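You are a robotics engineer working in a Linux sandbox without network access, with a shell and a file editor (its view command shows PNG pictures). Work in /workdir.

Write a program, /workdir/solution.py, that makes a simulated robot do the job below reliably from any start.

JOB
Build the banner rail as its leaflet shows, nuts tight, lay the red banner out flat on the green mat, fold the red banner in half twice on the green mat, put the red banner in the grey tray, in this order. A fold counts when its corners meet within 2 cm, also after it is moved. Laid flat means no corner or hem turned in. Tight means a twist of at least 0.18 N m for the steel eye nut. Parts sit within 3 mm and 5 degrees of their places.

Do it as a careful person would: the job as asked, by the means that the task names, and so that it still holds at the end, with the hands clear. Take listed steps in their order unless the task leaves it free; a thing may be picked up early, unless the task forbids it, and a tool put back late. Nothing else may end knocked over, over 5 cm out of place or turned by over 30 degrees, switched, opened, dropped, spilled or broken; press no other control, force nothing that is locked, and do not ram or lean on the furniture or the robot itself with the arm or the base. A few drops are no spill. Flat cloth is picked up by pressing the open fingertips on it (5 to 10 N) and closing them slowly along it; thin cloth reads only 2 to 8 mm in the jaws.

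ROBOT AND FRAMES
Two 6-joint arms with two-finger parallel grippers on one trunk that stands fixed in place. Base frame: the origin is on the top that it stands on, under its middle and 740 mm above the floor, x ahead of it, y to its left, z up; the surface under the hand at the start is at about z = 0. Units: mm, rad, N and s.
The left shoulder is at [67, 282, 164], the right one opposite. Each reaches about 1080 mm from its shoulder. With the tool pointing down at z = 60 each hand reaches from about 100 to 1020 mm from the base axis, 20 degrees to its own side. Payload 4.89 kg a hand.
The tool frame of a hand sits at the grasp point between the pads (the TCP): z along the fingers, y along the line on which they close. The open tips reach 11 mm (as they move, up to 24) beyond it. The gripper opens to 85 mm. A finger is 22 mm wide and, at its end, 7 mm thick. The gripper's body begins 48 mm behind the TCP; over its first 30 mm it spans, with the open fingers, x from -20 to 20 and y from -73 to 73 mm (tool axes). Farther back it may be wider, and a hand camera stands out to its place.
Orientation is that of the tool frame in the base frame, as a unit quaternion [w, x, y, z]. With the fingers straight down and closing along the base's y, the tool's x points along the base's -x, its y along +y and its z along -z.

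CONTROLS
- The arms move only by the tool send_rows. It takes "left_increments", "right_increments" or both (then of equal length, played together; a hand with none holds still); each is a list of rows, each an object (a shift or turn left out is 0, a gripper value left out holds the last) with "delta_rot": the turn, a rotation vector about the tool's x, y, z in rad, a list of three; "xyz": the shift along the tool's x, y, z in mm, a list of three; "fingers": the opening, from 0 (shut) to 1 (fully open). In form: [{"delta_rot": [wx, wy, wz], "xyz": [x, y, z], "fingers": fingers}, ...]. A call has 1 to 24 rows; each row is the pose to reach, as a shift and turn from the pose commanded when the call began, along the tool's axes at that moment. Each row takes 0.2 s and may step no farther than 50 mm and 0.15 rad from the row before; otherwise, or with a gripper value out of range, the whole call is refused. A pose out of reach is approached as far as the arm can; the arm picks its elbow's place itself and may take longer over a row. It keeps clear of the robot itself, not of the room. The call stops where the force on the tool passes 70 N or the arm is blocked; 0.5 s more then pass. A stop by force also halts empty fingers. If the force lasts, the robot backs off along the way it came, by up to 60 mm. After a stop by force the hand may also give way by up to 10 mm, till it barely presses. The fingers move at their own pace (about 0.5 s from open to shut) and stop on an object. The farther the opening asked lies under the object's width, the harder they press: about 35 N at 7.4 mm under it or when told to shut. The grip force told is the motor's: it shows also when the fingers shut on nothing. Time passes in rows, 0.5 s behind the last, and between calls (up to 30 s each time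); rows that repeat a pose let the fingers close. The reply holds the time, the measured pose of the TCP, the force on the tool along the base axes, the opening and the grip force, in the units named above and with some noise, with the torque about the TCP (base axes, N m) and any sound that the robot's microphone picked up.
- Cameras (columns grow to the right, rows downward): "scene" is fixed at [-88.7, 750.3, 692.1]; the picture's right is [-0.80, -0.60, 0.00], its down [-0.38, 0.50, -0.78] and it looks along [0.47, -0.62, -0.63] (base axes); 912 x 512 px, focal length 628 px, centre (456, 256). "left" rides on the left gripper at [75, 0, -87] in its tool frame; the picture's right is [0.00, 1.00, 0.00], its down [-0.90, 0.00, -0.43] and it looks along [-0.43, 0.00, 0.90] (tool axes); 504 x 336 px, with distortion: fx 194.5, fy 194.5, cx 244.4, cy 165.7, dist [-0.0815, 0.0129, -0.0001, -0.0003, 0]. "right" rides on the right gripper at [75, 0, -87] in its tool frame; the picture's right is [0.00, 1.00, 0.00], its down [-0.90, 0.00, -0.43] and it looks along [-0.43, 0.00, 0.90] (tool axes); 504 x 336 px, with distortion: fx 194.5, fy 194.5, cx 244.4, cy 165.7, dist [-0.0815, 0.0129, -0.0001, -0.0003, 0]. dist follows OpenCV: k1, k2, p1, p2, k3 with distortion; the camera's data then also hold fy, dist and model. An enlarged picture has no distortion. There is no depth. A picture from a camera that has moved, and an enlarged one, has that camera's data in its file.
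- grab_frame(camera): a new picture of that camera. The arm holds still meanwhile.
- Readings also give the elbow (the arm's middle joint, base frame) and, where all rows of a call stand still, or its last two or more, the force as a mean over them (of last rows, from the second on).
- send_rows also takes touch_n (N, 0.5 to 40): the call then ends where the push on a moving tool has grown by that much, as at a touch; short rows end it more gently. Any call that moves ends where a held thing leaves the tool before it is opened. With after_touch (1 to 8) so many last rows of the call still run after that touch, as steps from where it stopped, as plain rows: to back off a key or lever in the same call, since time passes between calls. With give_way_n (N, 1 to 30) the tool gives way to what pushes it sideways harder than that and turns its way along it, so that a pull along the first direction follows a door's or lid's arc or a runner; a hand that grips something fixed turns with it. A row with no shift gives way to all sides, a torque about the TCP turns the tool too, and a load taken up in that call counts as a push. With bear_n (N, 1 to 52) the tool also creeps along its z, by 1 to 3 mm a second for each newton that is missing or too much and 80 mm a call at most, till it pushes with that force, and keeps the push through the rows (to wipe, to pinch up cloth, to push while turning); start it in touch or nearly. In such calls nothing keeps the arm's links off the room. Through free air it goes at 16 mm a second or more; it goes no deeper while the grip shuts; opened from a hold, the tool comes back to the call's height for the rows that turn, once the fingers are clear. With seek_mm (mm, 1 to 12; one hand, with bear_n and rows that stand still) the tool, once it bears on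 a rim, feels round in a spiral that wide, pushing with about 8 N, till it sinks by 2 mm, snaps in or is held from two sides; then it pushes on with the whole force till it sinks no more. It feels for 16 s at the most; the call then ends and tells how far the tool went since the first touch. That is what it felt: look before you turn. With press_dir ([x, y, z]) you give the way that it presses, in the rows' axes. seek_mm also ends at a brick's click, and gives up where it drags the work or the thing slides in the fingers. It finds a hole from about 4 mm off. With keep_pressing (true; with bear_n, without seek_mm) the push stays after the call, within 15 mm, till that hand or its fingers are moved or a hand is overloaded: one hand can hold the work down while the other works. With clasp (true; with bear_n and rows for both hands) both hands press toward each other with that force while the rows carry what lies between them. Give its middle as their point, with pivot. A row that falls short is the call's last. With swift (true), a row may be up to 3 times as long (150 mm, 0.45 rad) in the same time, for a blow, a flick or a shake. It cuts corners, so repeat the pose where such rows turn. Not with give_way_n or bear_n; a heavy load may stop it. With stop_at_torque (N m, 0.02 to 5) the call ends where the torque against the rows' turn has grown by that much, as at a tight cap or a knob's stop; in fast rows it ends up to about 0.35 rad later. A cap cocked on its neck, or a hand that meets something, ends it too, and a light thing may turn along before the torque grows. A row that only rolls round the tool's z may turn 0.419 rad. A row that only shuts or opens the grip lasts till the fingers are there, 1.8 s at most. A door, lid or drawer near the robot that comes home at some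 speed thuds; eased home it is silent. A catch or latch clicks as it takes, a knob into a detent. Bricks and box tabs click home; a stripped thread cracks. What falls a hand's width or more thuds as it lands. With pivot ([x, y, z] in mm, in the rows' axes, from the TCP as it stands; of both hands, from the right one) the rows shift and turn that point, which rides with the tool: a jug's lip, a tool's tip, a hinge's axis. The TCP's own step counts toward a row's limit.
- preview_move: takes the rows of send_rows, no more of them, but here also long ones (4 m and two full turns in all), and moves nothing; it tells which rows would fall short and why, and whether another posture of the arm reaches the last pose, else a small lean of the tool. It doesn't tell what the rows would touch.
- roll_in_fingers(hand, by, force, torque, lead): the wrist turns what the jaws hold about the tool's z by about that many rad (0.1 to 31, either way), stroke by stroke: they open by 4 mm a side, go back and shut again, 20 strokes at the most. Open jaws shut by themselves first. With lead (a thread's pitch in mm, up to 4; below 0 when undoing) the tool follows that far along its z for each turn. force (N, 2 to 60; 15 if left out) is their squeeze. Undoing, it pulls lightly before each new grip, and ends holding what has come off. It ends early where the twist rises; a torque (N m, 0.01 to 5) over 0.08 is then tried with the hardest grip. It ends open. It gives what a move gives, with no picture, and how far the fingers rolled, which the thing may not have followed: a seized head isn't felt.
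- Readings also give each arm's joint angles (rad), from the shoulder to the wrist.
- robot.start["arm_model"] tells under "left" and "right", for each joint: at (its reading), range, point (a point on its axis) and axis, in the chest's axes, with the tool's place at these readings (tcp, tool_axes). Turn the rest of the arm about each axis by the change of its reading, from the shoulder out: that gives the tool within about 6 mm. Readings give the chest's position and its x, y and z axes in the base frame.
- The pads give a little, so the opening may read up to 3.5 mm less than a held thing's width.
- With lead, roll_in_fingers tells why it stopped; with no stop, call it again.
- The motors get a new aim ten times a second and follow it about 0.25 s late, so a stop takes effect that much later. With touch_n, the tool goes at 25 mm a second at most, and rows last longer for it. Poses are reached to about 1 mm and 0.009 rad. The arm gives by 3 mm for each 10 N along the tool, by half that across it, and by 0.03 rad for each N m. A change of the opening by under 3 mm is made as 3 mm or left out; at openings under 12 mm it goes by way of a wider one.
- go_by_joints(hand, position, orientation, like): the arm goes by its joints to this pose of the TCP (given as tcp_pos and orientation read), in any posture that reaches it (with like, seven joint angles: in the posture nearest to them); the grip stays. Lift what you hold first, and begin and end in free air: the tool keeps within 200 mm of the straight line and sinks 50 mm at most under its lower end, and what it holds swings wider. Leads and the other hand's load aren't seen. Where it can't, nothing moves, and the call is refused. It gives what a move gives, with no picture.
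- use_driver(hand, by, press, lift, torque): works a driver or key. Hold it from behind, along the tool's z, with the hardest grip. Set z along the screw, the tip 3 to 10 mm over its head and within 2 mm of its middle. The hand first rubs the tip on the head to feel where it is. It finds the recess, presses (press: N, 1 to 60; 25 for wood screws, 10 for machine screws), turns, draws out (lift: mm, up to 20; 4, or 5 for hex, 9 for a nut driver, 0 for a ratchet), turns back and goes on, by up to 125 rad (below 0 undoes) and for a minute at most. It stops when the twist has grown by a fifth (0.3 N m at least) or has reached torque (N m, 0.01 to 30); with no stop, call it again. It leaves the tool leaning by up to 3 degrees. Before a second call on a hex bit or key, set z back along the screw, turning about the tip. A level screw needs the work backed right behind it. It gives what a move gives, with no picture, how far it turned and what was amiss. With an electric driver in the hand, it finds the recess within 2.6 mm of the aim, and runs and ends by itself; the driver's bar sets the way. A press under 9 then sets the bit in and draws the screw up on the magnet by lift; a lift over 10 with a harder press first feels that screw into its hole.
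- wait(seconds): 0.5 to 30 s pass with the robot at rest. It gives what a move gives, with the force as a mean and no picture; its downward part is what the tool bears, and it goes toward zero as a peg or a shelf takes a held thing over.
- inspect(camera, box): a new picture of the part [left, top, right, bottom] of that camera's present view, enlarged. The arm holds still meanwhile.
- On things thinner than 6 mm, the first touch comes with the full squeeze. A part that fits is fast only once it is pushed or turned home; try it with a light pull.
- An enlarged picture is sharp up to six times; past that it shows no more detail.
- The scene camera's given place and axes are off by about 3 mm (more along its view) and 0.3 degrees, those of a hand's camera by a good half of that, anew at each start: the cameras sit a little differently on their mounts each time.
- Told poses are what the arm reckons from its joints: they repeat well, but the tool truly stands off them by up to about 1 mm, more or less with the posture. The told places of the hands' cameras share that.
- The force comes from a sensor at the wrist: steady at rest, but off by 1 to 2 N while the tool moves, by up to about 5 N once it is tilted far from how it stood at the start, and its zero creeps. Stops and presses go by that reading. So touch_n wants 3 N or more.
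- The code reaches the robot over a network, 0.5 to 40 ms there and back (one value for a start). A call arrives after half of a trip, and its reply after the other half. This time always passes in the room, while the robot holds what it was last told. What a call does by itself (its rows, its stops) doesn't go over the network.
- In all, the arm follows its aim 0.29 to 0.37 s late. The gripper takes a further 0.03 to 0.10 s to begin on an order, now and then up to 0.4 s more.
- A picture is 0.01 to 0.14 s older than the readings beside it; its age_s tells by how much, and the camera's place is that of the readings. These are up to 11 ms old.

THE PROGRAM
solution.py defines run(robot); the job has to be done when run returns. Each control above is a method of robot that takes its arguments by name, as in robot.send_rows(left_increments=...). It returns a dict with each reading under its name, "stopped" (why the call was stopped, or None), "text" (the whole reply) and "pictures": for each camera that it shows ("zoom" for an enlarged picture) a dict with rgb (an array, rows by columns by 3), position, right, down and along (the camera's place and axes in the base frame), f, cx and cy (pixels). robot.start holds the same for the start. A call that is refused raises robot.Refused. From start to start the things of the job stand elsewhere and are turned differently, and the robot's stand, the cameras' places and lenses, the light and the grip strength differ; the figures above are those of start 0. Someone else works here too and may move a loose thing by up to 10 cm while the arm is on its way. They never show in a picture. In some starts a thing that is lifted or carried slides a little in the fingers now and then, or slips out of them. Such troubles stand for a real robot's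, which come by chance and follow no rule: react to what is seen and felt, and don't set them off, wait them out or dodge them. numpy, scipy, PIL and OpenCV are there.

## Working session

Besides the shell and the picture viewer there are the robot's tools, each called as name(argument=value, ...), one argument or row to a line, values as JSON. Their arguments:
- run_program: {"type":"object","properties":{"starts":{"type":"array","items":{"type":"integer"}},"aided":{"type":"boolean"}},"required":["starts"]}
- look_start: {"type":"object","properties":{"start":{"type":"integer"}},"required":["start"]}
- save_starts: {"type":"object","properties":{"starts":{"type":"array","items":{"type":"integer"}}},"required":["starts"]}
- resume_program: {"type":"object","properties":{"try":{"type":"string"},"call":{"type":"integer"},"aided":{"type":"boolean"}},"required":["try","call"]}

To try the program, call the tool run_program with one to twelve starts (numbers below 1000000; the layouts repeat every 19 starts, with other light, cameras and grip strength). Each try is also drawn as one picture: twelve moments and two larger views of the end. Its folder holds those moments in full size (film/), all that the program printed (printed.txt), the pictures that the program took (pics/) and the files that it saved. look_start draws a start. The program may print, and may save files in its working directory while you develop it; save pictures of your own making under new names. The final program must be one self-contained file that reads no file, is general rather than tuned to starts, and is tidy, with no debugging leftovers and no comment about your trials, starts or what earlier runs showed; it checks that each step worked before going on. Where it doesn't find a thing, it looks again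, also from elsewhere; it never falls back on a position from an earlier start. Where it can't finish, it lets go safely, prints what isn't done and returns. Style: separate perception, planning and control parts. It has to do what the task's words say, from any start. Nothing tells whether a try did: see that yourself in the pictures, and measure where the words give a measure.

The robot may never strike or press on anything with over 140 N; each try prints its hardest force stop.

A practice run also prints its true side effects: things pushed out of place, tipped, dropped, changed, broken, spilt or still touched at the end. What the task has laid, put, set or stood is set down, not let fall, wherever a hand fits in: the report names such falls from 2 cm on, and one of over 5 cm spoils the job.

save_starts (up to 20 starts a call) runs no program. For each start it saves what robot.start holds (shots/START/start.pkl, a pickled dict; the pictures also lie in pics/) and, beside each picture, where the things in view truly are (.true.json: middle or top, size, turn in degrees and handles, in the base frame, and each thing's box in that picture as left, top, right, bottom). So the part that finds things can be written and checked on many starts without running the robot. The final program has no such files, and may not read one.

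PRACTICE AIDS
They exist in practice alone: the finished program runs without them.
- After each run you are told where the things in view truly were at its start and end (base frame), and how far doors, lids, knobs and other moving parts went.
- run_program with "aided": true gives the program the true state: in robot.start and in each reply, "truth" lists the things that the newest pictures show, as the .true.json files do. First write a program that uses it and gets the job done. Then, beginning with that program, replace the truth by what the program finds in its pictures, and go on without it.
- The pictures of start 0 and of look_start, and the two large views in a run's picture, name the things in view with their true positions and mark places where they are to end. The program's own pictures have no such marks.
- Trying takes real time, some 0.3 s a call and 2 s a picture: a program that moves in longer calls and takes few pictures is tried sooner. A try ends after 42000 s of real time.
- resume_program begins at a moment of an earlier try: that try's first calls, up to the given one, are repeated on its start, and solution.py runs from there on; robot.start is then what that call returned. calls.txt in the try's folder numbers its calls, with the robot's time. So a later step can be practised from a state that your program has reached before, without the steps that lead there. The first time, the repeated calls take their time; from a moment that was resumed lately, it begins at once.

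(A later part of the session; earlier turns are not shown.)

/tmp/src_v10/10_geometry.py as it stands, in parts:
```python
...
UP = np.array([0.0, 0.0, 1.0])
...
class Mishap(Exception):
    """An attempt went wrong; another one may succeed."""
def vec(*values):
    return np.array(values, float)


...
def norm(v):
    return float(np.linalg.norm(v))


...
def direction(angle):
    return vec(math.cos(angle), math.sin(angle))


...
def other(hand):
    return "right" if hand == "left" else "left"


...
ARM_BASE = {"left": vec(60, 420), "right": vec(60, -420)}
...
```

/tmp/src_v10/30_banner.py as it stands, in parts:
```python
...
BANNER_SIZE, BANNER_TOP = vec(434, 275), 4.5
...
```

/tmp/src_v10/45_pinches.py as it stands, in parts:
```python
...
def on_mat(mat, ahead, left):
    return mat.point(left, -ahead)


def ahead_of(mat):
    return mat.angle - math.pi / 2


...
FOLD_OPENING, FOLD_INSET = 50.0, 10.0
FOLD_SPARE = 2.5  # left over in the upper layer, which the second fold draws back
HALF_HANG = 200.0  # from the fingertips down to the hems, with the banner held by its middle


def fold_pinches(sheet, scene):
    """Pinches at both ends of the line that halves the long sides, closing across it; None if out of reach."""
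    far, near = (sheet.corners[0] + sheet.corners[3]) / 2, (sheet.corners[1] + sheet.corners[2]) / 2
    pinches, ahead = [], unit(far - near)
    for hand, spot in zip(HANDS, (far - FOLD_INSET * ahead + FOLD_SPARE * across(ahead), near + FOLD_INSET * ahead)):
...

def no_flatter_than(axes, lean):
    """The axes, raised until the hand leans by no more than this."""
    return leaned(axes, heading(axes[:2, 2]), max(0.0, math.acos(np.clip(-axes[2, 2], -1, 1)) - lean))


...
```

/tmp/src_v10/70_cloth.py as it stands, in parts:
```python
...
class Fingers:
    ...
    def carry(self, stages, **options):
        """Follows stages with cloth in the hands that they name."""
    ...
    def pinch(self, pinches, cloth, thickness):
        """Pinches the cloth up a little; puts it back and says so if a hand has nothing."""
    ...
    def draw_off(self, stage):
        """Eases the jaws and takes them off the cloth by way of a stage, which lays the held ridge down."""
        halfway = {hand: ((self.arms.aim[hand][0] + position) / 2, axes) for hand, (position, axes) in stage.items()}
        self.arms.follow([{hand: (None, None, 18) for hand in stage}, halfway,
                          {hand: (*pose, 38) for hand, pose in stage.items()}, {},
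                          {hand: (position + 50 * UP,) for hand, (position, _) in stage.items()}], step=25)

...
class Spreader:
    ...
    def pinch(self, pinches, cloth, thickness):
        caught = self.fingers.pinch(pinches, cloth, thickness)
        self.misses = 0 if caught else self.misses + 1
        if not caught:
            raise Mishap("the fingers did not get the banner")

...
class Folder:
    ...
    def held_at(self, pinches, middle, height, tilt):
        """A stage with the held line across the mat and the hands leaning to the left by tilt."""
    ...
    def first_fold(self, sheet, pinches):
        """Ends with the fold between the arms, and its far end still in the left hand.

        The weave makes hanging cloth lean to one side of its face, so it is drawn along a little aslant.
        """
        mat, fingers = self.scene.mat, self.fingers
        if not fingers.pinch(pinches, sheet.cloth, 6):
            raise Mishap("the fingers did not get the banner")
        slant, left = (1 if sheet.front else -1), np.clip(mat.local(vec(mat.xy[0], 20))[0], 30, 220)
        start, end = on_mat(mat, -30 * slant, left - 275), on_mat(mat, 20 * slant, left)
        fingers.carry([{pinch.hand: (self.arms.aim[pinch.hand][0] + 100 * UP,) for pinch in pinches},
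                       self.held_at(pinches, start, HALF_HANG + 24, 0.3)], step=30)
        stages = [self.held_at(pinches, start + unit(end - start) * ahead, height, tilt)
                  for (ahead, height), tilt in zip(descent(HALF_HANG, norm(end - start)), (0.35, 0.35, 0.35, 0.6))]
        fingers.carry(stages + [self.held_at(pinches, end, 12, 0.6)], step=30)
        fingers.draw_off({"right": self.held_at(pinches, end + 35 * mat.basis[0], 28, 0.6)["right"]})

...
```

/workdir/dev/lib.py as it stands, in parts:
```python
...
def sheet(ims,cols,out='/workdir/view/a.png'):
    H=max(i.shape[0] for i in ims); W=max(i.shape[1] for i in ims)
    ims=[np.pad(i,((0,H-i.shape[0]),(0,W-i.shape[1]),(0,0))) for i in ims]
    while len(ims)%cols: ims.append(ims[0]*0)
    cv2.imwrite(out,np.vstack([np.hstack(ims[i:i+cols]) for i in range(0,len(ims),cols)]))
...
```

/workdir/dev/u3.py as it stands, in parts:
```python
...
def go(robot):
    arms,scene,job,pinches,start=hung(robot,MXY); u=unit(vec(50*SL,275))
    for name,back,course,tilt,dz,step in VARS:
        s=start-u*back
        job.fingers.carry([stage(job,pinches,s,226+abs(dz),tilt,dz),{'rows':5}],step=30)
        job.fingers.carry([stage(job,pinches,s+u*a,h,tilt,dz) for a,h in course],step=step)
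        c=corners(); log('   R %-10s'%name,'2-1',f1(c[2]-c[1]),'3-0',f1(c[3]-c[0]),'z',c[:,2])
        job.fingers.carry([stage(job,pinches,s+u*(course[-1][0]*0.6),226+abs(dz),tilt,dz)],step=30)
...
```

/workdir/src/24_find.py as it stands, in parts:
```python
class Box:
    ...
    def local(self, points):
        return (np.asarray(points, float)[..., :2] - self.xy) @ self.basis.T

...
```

```bash
cd /workdir; python - <<'E'
f='src/45_pinches.py'; s=open(f).read()
s=s.replace('''FOLD_SPARE = 2.5  # left over in the upper layer, which the second fold draws back
HALF_HANG = 200.0  # from the fingertips down to the hems, with the banner held by its middle
''','''FOLD_SPARE = 2.5  # left over in the upper layer, which the second fold draws back
HALF_HANG = 200.0  # from the fingertips down to the hems, with the banner held by its middle
FOLD_RUN = 310.0
# How far on, how high and how tilted the hands go. The hems touch down gently, so that one slips under the other.
FOLD_DESCENT = ((0, HALF_HANG + 12, 0.35), (50, HALF_HANG - 1, 0.35), (95, HALF_HANG - 19, 0.35),
                (FOLD_RUN - 22, 28, 0.6), (FOLD_RUN, 12, 0.6))
SLANTS = [30.0, 20.0, 0.0]
''')
s=s.replace('''def no_flatter_than(axes, lean):''','''def fold_course(sheet, mat):
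    """Where the hanging banner's middle starts and ends: clear of the right arm's base, and between the arms.

    The weave makes hanging cloth lean to one side of its face, so it is drawn along a little aslant.
    """
    slant = 1 if sheet.front else -1
    for left in np.arange(np.clip(mat.local(vec(mat.xy[0], 20))[0], 30, 200), 205, 5):
        start, end = on_mat(mat, -SLANTS[0] * slant - SLANTS[2], left - FOLD_RUN), on_mat(mat, SLANTS[1] * slant, left)
        if norm(start - BANNER_SIZE[1] / 2 * direction(ahead_of(mat)) - ARM_BASE["right"]) > 180:
            break
    return start, end


def no_flatter_than(axes, lean):''')
open(f,'w').write(s)
f='src/70_cloth.py'; s=open(f).read()
a=s.index('        """Ends with the fold between the arms, and its far end still in the left hand.\n'); b=s.index('        fingers.draw_off({"right": self.held_at')
s=s[:a]+'''        """Ends with the fold between the arms, and its far end still in the left hand."""
        mat, fingers = self.scene.mat, self.fingers
        if not fingers.pinch(pinches, sheet.cloth, 6):
            raise Mishap("the fingers did not get the banner")
        start, end = fold_course(sheet, mat)
        fingers.carry([{pinch.hand: (self.arms.aim[pinch.hand][0] + 100 * UP,) for pinch in pinches},
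                       self.held_at(pinches, start, HALF_HANG + 24, 0.3), {"rows": 7}], step=30)
        fingers.carry([self.held_at(pinches, start + (end - start) * run / FOLD_RUN, height, tilt)
                       for run, height, tilt in FOLD_DESCENT], step=30)
'''+s[b:]
open(f,'w').write(s)
E
cat dev/v5.py; cat dev/mk.sh; cat dev/sc.py
```

```text
import os
def start_no():
    try: return int(os.getcwd().rsplit('start',1)[-1])
    except ValueError: return 0
LIMIT[0]=420
def _pat(a,r):
    job=a[0]; f=job.fingers; arms=f.arms; tray=job.scene.tray; VERB[0]=0
    if not r: return
    sheet=Sheet(job.stower.survey(),tray); c=sheet.corners[0]
    log('   = PAT',f1(c))
    out=unit(unit(c-sheet.corners[3])+unit(c-sheet.corners[1]))
    axes=tool(tray.angle)
    arms.travel({'right':by_tips(at_height(c-10*out,80),axes)},120,opening=0)
    arms.move('right',*by_tips(at_height(c-10*out,16),axes),step=25)
    f.press({'right':[]},6.0,7.0); f.rise(['right'],70)
    job.fingers.look_over(tray.xy+(50,0),300); f.eyes.area('right',tray.xy,200); logc('patted'); log('   = PATTED/S%.0f'%spread())
after(BannerJob,'is_stowed',_pat)
#!/bin/sh
cd /workdir; for m in "372 -100" "372 -150" "322 -150" "372 -50"; do echo "== $m"; python dev/mock.py $m $1; grep -E "= [A-Z]{3}|WARN|Error|PRINT|DONE|Failed|Mishap|File" /tmp/mock/log.txt | head -40 | cut -c1-150 | sed 's/STEP survey area//; s/   = //' | tr '\n' '|'; echo; done
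import sys,glob,re
for R in sorted(glob.glob('/workdir/runs/%s_start*'%sys.argv[1]),key=lambda r:int(r.split('start')[1])):
    try: L=open(R+'/log.txt').read().splitlines()
    except Exception: continue
    out=[];t='0';n='0'
    for l in L:
        m=re.match(r'(\d+) ([\d.]+) ',l)
        if m: n,t=m.groups()
        if l.startswith('   = STEP survey'): out.append('#%s@%s:%s'%(n,t.split('.')[0],l.split()[-1]))
        elif re.match(r'   = [A-Z]{3}',l): out.append(l[5:])
        elif 'PRINT' in l: out.append('{%s:%s}'%(n,l.split('PRINT ')[1].replace('trying again: ','').replace('the ','')[:32]))
        elif 'STOP' in l and 'touch' not in l: out.append('STOP'+n)
        elif l.startswith(('DONE','real')): out.append(l[:9])
        elif re.match(r'[\w.]*(Error|Failed|Mishap|Refused)\b',l): out.append('!!'+n+' '+l[:110])
    print(R.split('start')[1],' '.join(out))
```

```bash
cd /workdir && ls && ls src dev && wc -l src/*.py && cat dev/build.sh
```

```text
__pycache__
dev
log.txt
pics
runs
shots
solution.py
src
src_v2
start0
view
dev:
an1.py
an10.py
an11.py
an12.py
an13.py
an14.py
an15.py
an16.py
an2.py
an3.py
an4.py
an5.py
an6.py
an7.py
an8.py
an9.py
base0.py
bg.sh
build.sh
c1.py
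c2.py
c3.py
c4.py
c5.py
cl.py
cu.py
devlib.py
e2.py
e3.py
e4.py
e5.py
e6.py
e7.py
e8.py
e9.py
f1.py
f2.py
f2a.py
f3.py
f4.py
fv.py
g1.py
g2.py
g3.py
g4.py
g5.py
g6.py
g7.py
g8.py
g8_047.py
g8_048.py
g8_049.py
g8_050.py
g8_052.py
g8_053.py
g8_054.py
g8_hem.py
g8_spine2.py
g9.py
glib.py
gm.sh
hooks.py
hp.py
last.sh
lib.py
mk.sh
mock.py
p1.py
p2.py
p3.py
pk.py
pv.py
r1.py
r2.py
sc.py
sheet.py
sim.py
sp.py
sq.py
st.py
sv.py
sv2.py
t1.py
t2.py
t3.py
t4.py
t5.py
t6.py
t7.py
t8.py
t9.py
tc1.py
tm.py
tr.py
tt1.py
tt2.py
u0.py
u1.py
u2.py
u3.py
ulib.py
v1.py
v2.py
v3.py
v4.py
v5.py
w1.py

src:
10_geometry.py
20_vision.py
22_shapes.py
24_find.py
30_banner.py
40_grasps.py
45_pinches.py
50_arms.py
52_eyes.py
60_rail.py
70_cloth.py
80_run.py
   121 src/10_geometry.py
   232 src/20_vision.py
    98 src/22_shapes.py
   155 src/24_find.py
   229 src/30_banner.py
   119 src/40_grasps.py
   436 src/45_pinches.py
   142 src/50_arms.py
   101 src/52_eyes.py
   445 src/60_rail.py
   572 src/70_cloth.py
    32 src/80_run.py
  2682 total
#!/bin/sh
cd /workdir; extra=""; for n in "$@"; do extra="$extra dev/$n.py"; done
cat src/*.py dev/hooks.py $extra > solution.py && python -c "import ast;ast.parse(open('solution.py').read())"
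```

```bash
cd /workdir && cat src/45_pinches.py
```

```text
# ======================================================================================
# Planning: where to pinch the banner and how to bring it down
# ======================================================================================

TIP_REACH = finger_reach(0)
NEAREST_REACH = 195.0
SIDE = {"left": 1.0, "right": -1.0}


class Pinch:
    """Where open jaws are set on the cloth; inward runs from the outer finger to the inner one.

    As the jaws close, the hand moves inward by drift times half the opening: with 1 the inner finger
    stays put. The cloth that is to be pulled taut leaves the jaws at the angle slant from inward.
    """

    def __init__(self, hand, spot, inward, yaw, axes, opening, drift):
        self.hand, self.spot, self.inward, self.yaw, self.axes = hand, np.asarray(spot, float), inward, yaw, axes
        self.opening, self.drift, self.slant = opening, drift, 0.0

    def pull_along(self, way):
        self.slant = wrap(heading(way) - heading(self.inward))

    def turn_to_partner(self, mat):
        """Turns so that the pull runs along the mat toward the other hand; returns the angle turned by."""
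        change = wrap(ahead_of(mat) - self.slant) - self.yaw
        self.yaw, self.inward = self.yaw + change, direction(heading(self.inward) + change)
        return change


def on_mat(mat, ahead, left):
    return mat.point(left, -ahead)


def ahead_of(mat):
    return mat.angle - math.pi / 2


def by_tips(tips, axes):
    """The pose at which the shut fingertips are at this point."""
    return tips - TIP_REACH * axes[:, 2], axes


def in_reach(hand, tips, axes):
    """A pose in the air; near its own base the hand has to lean away from it."""
    away = heading(tips[:2] - ARM_BASE[hand])
    for lean in np.arange(0, 0.9, 0.02):
        pose = by_tips(tips, leaned(axes, away, lean))
        if norm((pose[0] - WRIST_TO_TCP * pose[1][:, 2])[:2] - ARM_BASE[hand]) > 278:
            break
    return pose


def aloft(hand, tips, yaw):
    return in_reach(hand, tips, tool(yaw))


def hovering(touch, gap):
    """The pose and opening with which the fingertips stand this far above the mat, on their way to a spot."""
    back = finger_reach(touch.opening) + (gap + 11 * abs(touch.axes[2, 0])) / -touch.axes[2, 2]
    return at_height(touch.spot, MAT_TOP) - back * touch.axes[:, 2], touch.axes, touch.opening


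def stance(hand, spots, yaw, opening, scene, lean=0.0):
    """Axes with which both fingertips can stand on each spot, leaning as little off lean as can be; or None."""
    for change in (0, 0.12, -0.12, 0.24, -0.24, 0.36, -0.36, 0.48, -0.48, 0.6, -0.6):
        poses = [by_tips(at_height(spot, MAT_TOP), tool(yaw, lean + change)) for spot in spots]
        if all(reach_margin(hand, *pose) > 4 and norm(pose[0][:2] - ARM_BASE[hand]) > NEAREST_REACH
               and scene.hand_room(*pose, opening) > 8 and abs(wrist_roll(hand, *pose)) < 2.9 for pose in poses):
            return poses[0][1]
    return None


def pinch_at(hand, spot, inward, scene, opening=44.0, drift=1.0):
    """A pinch whose inner finger is the one that normally faces the other hand, or None if out of reach."""
    for way in heading(inward) + vec(0, 0.13, -0.13, 0.26, -0.26):
        yaw = way + SIDE[hand] * math.pi / 2
        axes = stance(hand, [spot, spot + direction(way) * drift * opening / 2], yaw, opening, scene)
        if axes is not None:
            facing = arm_heading(hand, at_height(spot, 0), axes)
            return Pinch(hand, spot, direction(way), facing + wrap(yaw - facing), axes, opening, drift)
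    return None


def leg_pinch(hand, cloth, tip, legs, scene, further=0.0):
    """A pinch that closes along a hem beside a tip, on the first of these legs that is in reach."""
    for leg in legs:
        spot = tip.xy + leg.along * (40 + further + np.clip(1.4 * tip.gap - 20, 0, 25)) + leg.normal * 10
        depth = np.mean(cloth.depth([spot + leg.along * step for step in (-10, 0, 26)]))
        pinch = pinch_at(hand, spot + leg.normal * np.clip(10 - depth, -6, 8), leg.along, scene)
        if pinch:
            return pinch
    return None


def corner_pinches(cloth, scene, bunch=None):
    """Pinches for the right hand, each with the face that it holds; the likeliest right-handed corner first.

    Tips near the bunch, a place where a pinch took several layers, come last.
    """
    options = []
    for tip in cloth.tips():
        pinch = leg_pinch("right", cloth, tip, [leg for leg in tip.legs[::-1] if leg.length > 0], scene)
        if pinch:
            pinch.pull_along(tip.inward)
            jut = min(norm(tip.xy - cloth.centre), 170)
            bunched = bunch is not None and norm(pinch.spot - bunch) < 100
            options.append((cornerness(tip) + jut / 25 + 2 * cloth.handedness(tip) - 10 * bunched, pinch, tip.front))
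    return [option[1:] for option in sorted(options, key=lambda option: -option[0])]


def heap_pinch(hand, cloth, scene):
    """A wide pinch as near to the middle of the cloth as is in reach, or None."""
    depths = np.where(cloth.mask, cloth.depths, 0)
    while depths.max() > 8:
        spot = cloth.plan.xy[np.unravel_index(depths.argmax(), depths.shape)]
        for angle in (1.6, 0.8, 2.4, 0.0, 3.1):
            pinch = pinch_at(hand, spot, direction(angle), scene, 70.0, 0.0)
            if pinch:
                return pinch
        depths[np.linalg.norm(cloth.plan.xy - spot, axis=-1) < 35] = 0
    return None


def leg_toward(tip, point, agreement):
    """The straight edge of a tip that runs toward a point, or None."""
    leg = max(tip.legs, key=lambda leg: leg.along @ (point - tip.xy))
    return leg if leg.length >= 54 and leg.along @ unit(point - tip.xy) > agreement else None


def long_hems(cloth, mat):
    """Pairs of corners, left and right, with a long hem between them, each with the side it lies on (1: far)."""
    corners, hems = [tip for tip in cloth.tips() if cornerness(tip) > 0.8], []
    for a in corners:
        for b in corners:
            span = b.xy - a.xy
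            if -span @ mat.basis[0] > 0.6 * norm(span) and -40 < norm(span) - BANNER_SIZE[0] < 25:
                legs = leg_toward(a, b.xy, 0.93), leg_toward(b, a.xy, 0.93)
                if all(legs) and legs[0].normal @ legs[1].normal > 0:
                    hems.append((a, b, -np.sign(legs[0].normal @ across(span))))
    return hems


def descent(depth, run):
    """How far on and how high the fingertips go to draw out cloth that hangs by depth, its hem trailing at once."""
    return [(0.0, depth + 14), (18.0, depth - 4), (50.0, depth - 24), (run - 22, 28.0)]


# ======================================================================================
# Planning: the two folds
# ======================================================================================

FOLD_OPENING, FOLD_INSET = 50.0, 10.0
FOLD_SPARE = 2.5  # left over in the upper layer, which the second fold draws back
HALF_HANG = 200.0  # from the fingertips down to the hems, with the banner held by its middle
FOLD_RUN = 310.0
# How far on, how high and how tilted the hands go. The hems touch down gently, so that one slips under the other.
FOLD_DESCENT = ((0, HALF_HANG + 12, 0.35), (50, HALF_HANG - 1, 0.35), (95, HALF_HANG - 19, 0.35),
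                (FOLD_RUN - 22, 28, 0.6), (FOLD_RUN, 12, 0.6))
SLANTS = [30.0, 20.0, 0.0]


def fold_pinches(sheet, scene):
    """Pinches at both ends of the line that halves the long sides, closing across it; None if out of reach."""
    far, near = (sheet.corners[0] + sheet.corners[3]) / 2, (sheet.corners[1] + sheet.corners[2]) / 2
    pinches, ahead = [], unit(far - near)
    for hand, spot in zip(HANDS, (far - FOLD_INSET * ahead + FOLD_SPARE * across(ahead), near + FOLD_INSET * ahead)):
        axes = stance(hand, [spot], heading(ahead), FOLD_OPENING, scene, 0.1 * SIDE[hand])
        if axes is None:
            return None
        pinches.append(Pinch(hand, spot, across(ahead), heading(ahead), axes, FOLD_OPENING, 0.0))
    return pinches


def fold_course(sheet, mat):
    """Where the hanging banner's middle starts and ends: clear of the right arm's base, and between the arms.

    The weave makes hanging cloth lean to one side of its face, so it is drawn along a little aslant.
    """
    slant = 1 if sheet.front else -1
    for left in np.arange(np.clip(mat.local(vec(mat.xy[0], 20))[0], 30, 200), 205, 5):
        start, end = on_mat(mat, -SLANTS[0] * slant - SLANTS[2], left - FOLD_RUN), on_mat(mat, SLANTS[1] * slant, left)
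        if norm(start - BANNER_SIZE[1] / 2 * direction(ahead_of(mat)) - ARM_BASE["right"]) > 180:
            break
    return start, end


def no_flatter_than(axes, lean):
    """The axes, raised until the hand leans by no more than this."""
    return leaned(axes, heading(axes[:2, 2]), max(0.0, math.acos(np.clip(-axes[2, 2], -1, 1)) - lean))


class Flap:
    """The far half of the halved banner, whose end of the first fold the left hand still holds.

    It turns about a hinge through the banner's middle. With the hinge aslant, through the loose corners, its
    edge slopes up for the right hand to clamp. Places are given along that edge from the corners, and inward.
    """

    CLAMPED = (57.0, 25.0)
    EAR_RISE, BULGE, OVERLAP = 3.0, 15.0, 4.5

    def __init__(self, far, near, held):
        self.origin, self.half = at_height(far, BANNER_TOP), norm(near - far) / 2
        self.inward = at_height(unit(near - far), 0)
        self.along = np.cross(self.inward, UP)
        self.places = {"left": vec(self.along @ (held - self.origin), self.inward @ (held - self.origin)),
                       "right": vec(*self.CLAMPED)}

    def turned(self, slant, angle):
        return turn(-angle * (math.cos(slant) * self.along + math.sin(slant) * self.inward))

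    def point(self, place, slant, angle):
        middle = self.half * (self.along + self.inward)
        return self.origin + middle + self.turned(slant, angle) @ (place[0] * self.along + place[1] * self.inward - middle)

    def left(self, slant, angle, rise, lean, slack=0.0):
        axes = no_flatter_than(self.turned(slant, angle) @ np.column_stack([self.inward, -UP, -self.along]), lean)
        return in_reach("left", self.point(self.places["left"] - (slack, 0), slant, angle) + rise * UP, axes)

    def right(self, slant, angle, rise, bulge=0.0):
        axes = self.turned(slant, min(angle, 0.55 * angle + 0.7, 2.27)) @ np.column_stack([-self.along, UP, self.inward])
        return in_reach("right", self.point(self.places["right"], slant, angle) + rise * UP - bulge * axes[:, 1], axes)

    def raising(self):
        """Stages in which the left hand stands the corner up."""
        return [{"left": self.left(math.pi / 4, angle, self.EAR_RISE, lean)} for angle, lean in ((0.5, 0.7), (1.05, 0.8), (math.pi / 2, 0.8))]

    def clamping(self):
        return self.right(math.pi / 4, math.pi / 2, self.EAR_RISE, self.BULGE)

    def standing(self):
        """Stages in which both hands stand the whole half up."""
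        return [{"left": self.left(slant, math.pi / 2, rise, lean, 6), "right": self.right(slant, math.pi / 2, rise, 12 * slant)}
                for slant, rise, lean in ((0.52, 6, 0.95), (0.26, 4, 1.0), (0, 4, 1.0))]

    def near_corner(self):
        return (self.origin + 2 * self.half * self.inward)[:2]

    def laying(self, corner):
        """Stages in which both hands lay the half over onto the near corner; on the way down it may sag."""
        drift = at_height(corner - self.near_corner(), 0) + self.OVERLAP * (self.inward - self.along)
        stages = []
        for angle, rise, lean, share in ((1.96, -4, 0.95, 0.3), (2.36, -12, 0.85, 0.6), (2.75, -8, 0.7, 0.9), (math.pi, 9, 0.6, 1)):
            left, right = self.left(0, angle, rise + 4 * (angle > 3), lean, 6 - 4 * (angle > 3)), self.right(0, angle, rise)
            stages.append({"left": (left[0] + 0.6 * share * drift, left[1]), "right": (right[0] + share * drift, right[1])})
        return stages


# ======================================================================================
# Planning: taking the folded banner
# ======================================================================================

class Packet:
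    """The quartered banner. Places are given along its right side from the four corners, and inward.

    The left jaws push the second fold up. The right hand's lower finger goes in beneath it, runs back
    under all four layers like a paper knife, and clamps them at the corners.
    """

    LEAN, SLANT, OPENING = 0.85, 0.95, 44.0
    CLAMPED, PINNED = (24.0, 23.0), (77.0, 92.0)
    HANG = 200.0

    def __init__(self, sheet):
        self.origin, side = sheet.corners[2], sheet.corners[3] - sheet.corners[2]
        self.length, self.along, self.inward = norm(side), unit(side), across(unit(side))

    def point(self, along, inward):
        return self.origin + along * self.along + inward * self.inward

    def arching(self, opening):
        """The left jaws astride the second fold; the finger on the cloth stays put and bears the load."""
        axes = leaned(tool(heading(self.inward)), heading(self.inward), 0.3)
        return Pinch("left", self.point(self.length - self.PINNED[0] + opening / 2, self.PINNED[1]), -self.along,
                     heading(self.inward), leaned(axes, heading(self.along), 1.2 / (opening + 7)), opening, 1.0)

    def knife(self, along, inward, gap=0.8, opening=OPENING):
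        """The right hand's pose with the tip of its lower finger a gap above a place."""
        way = heading(self.along) - self.SLANT
        axes = leaned(tool(way + math.pi / 2), way, self.LEAN)
        tip = at_height(self.point(along, inward), MAT_TOP + 7 * math.sin(self.LEAN) + gap)
        return tip + opening / 2 * axes[:, 1] - finger_reach(opening) * axes[:, 2], axes

    def entering(self):
        """The knife's poses from beyond the fold to the corners."""
        return [self.knife(*place) for place in (
            (self.length + 20, 13), (self.length - 50, 15), (self.length - 85, self.CLAMPED[1]), self.CLAMPED)]

    def clamping(self):
        """Stages in which the jaws close toward the lower finger; the arm, being slower, is sent ahead."""
        openings = (self.OPENING, 34, 24, 14, 0, 0, 0)
        poses = [self.knife(*self.CLAMPED, 0.8, max(opening, 5)) for opening in openings[1:]]
        return [{"right": (position + 4 * axes[:, 1], axes, opening)} for (position, axes), opening in zip(poses, openings)]

    def hanging(self, tips, way, pitch):
        """A stage in which the packet leaves the jaws against a way, sloping down by pitch."""
        down = -at_height(way, 0) * math.cos(pitch) - UP * math.sin(pitch)
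        side, cos, sin = at_height(across(way), 0), math.cos(self.SLANT), math.sin(self.SLANT)
        return {"right": in_reach("right", tips, np.column_stack(
            [-sin * side - cos * down, np.cross(side, down), sin * down - cos * side]))}

    def lifting(self):
        return [self.hanging(at_height(self.point(self.CLAMPED[0] + along, self.CLAMPED[1] + inward), height), -self.inward, pitch)
                for along, inward, height, pitch in ((0, 10, 60, 1.0), (10, 45, 130, 1.25), (25, 105, 200, 1.45), (40, 170, 275, 1.57))]

    def over(self, tray, along, height, pitch):
        return self.hanging(at_height(tray.point(along, -40), height), tray.basis[0], pitch)

    def laying(self, tray):
        """Stages that draw the packet along the tray as it comes down."""
        course = [(0, self.HANG + 55)] * 2 + descent(self.HANG, 215) + [(217, 26)]
        return [self.over(tray, run - 112, height, 1.22) for run, height in course]


# ======================================================================================
# Planning: sliding the open banner over the mat
# ======================================================================================

# Fingertips that press on the cloth at spot and move by shift.
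Slide = namedtuple("Slide", "hand spot shift axes opening")


def slide_between(hands, start, end, scene, opening=30.0):
    """A slide for the first of these hands that reaches both places, or None."""
    for hand in hands:
        for yaw in ahead_of(scene.mat) - SIDE[hand] * vec(0, 1.57, 0.8, -0.8, -1.57):
            axes = stance(hand, [start, end], yaw, opening, scene)
            if axes is not None:
                return Slide(hand, start, end - start, axes, opening)
    return None


def wrists_apart(one, another):
    """Whether two hands that slide together keep clear of each other."""
    return all(norm(at_height(one.spot - another.spot + share * (one.shift - another.shift), 0)
                    - (WRIST_TO_TCP + TIP_REACH) * (one.axes[:, 2] - another.axes[:, 2])) > 195 for share in (0, 1))


def slide_pair(hands, moves, scene, opening=30.0):
    """Slides for two hands, each with its start and end, or None if they cannot be made together."""
    slides = [slide_between([hand], *move, scene, opening) for hand, move in zip(hands, moves)]
    return slides if all(slides) and wrists_apart(*slides) else None


def edge_slides(hands, spot, edge, move_at, scene):
    """Slides at the spot and, on a long edge, at another one further along it; or None."""
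    if norm(edge) < BANNER_SIZE.mean():
        slide = slide_between(hands, *move_at(spot), scene)
        return slide and [slide]
    pairs = (slide_pair(hands, [move_at(spot), move_at(spot + share * edge)], scene) for share in (0.83, 0.75, 0.67, 0.6, 0.53))
    return next(filter(None, pairs), None)


def swung(points, centre, shift, angle):
    return centre + shift + (points - centre) @ turn(UP * angle)[:2, :2].T


def scrape_slides(sheet, index, scene):
    """Slides that take a corner which is turned under out past the mat's edge, and others that bring it back.

    The turned piece drops behind the edge and catches there. Where room is short, the next corner lags behind.
    """
    corner, ear, steps = sheet.corners[index], 1.41 * sheet.gaps[index], np.arange(200, 0, -4.0)
    hands = HANDS if index < 2 else HANDS[::-1]
    for behind, beside, lag in ((index ^ 1, 3 - index, 0), (3 - index, index ^ 1, 0), (index ^ 1, 3 - index, 0.5),
                                (index ^ 1, 3 - index, 1)):
        out, edge = unit(corner - sheet.corners[behind]), sheet.corners[beside] - corner
        past = scene.mat.outside(corner + steps[:, None] * out)
        for step in steps[(past > ear + 8) & (past < ear + 22)]:
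            motion = corner, step * out, -lag * step * (out @ across(edge)) / norm(edge) ** 2
            if scene.ground_room(swung(corner + np.linspace(0, 1, 12)[:, None] * edge, *motion)).min() > -4:
                moves = [edge_slides(hands, corner - out * (ear + 30) + unit(edge) * 40, edge,
                                     lambda spot: (spot, swung(spot, *motion)), scene),
                         edge_slides(hands, sheet.corners[behind] + out * 45 + unit(edge) * 35, edge,
                                     lambda spot: (swung(spot, *motion), spot - 5 * out), scene)]
                if all(moves):
                    return moves
    return None


def placing_slides(sheet, scene):
    """Slides that draw the banner by a long side square onto the mat, or None."""
    left, back = scene.mat.local(sheet.corners.mean(0))
    goals = [on_mat(scene.mat, i * BANNER_SIZE[1] / 2 + np.clip(-back, -8, 8), np.clip(left, 0, 40) + j * BANNER_SIZE[0] / 2)
             for i, j in ((1, 1), (-1, 1), (-1, -1), (1, -1))]
    for insets in sorted(((a, b) for a in range(25, 130, 25) for b in range(25, 130, 25)), key=sum):
        moves = [[corners[k] + (inset + 0.7 * sheet.gaps[k]) * unit(corners[3 - k] - corners[k])
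                  + (25 + 0.7 * sheet.gaps[k]) * unit(corners[k ^ 1] - corners[k]) for corners in (sheet.corners, goals)]
                 for k, inset in zip((0, 3) if back > 0 else (1, 2), insets)]
        slides = slide_pair(HANDS, moves, scene)
        if slides:
            return slides
    return None


def corner_wipes(sheet, scene):
    """For each pair of corners, left and right, the wipes out over their tips that are in reach."""
    pairs = []
    for pair in ((0, 3), (1, 2)):
        wipes = []
        for hand, index in zip(HANDS, pair):
            corner, tip = sheet.corners[index], sheet.tips[index]
            out = unit(unit(corner - sheet.corners[index - 1]) + unit(corner - sheet.corners[index - 3]))
            end = (tip.xy if tip.gap and norm(tip.xy - corner) < 14 else corner) + 4 * out
            shift = out * np.clip(3.2 * sheet.gaps[index], 50, 115)
            axes = stance(hand, [end - shift, end], heading(-out), 0.0, scene)
            if axes is not None:
                wipes.append(Slide(hand, end - shift, shift, axes, 0.0))
        pairs.append(wipes)
    return [wipes for wipes in pairs if wipes]


def stretch_slides(sheet, scene, avoid, margin):
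    """The side to pull, and slides for both hands that draw it out from the opposite one and keep all on the mat."""
    options = []
    for side in range(4):
        a, b, c, d = np.roll(sheet.corners, 1 - side, 0)
        along, (length, depth) = unit(c - d), np.roll(BANNER_SIZE, side)
        out = -across(along)
        for pull in range(6, 140, 12):
            ends = [(c + d) / 2 + out * (pull + depth) + along * way * length / 2 for way in (-1, 1)]
            overhang = scene.mat.outside(ends + [c + out * pull, d + out * pull]).max()
            cost = (abs(norm(c - d) - length) + sheet.dents[side - 2] + 3 * max(0.0, overhang + 6) + 0.1 * pull
                    + 10 * (side % 2) + 15 * (side == avoid))
            moves = []
            for corner, end, way, gap in zip((a, b), ends, (-1, 1), np.roll(sheet.gaps, 1 - side)):
                inset = -(margin + 0.7 * gap) * (way * along + out)
                moves.append((corner + inset, end + inset + 2 * way * along))
            options.append((cost, side, sorted(moves, key=lambda move: -move[0] @ (0.5, 1))))
    for _, side, moves in sorted(options, key=lambda option: option[0])[:20]:
        slides = slide_pair(HANDS, moves, scene, 14.0)
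        if slides:
            return side, slides
    return None, None
```

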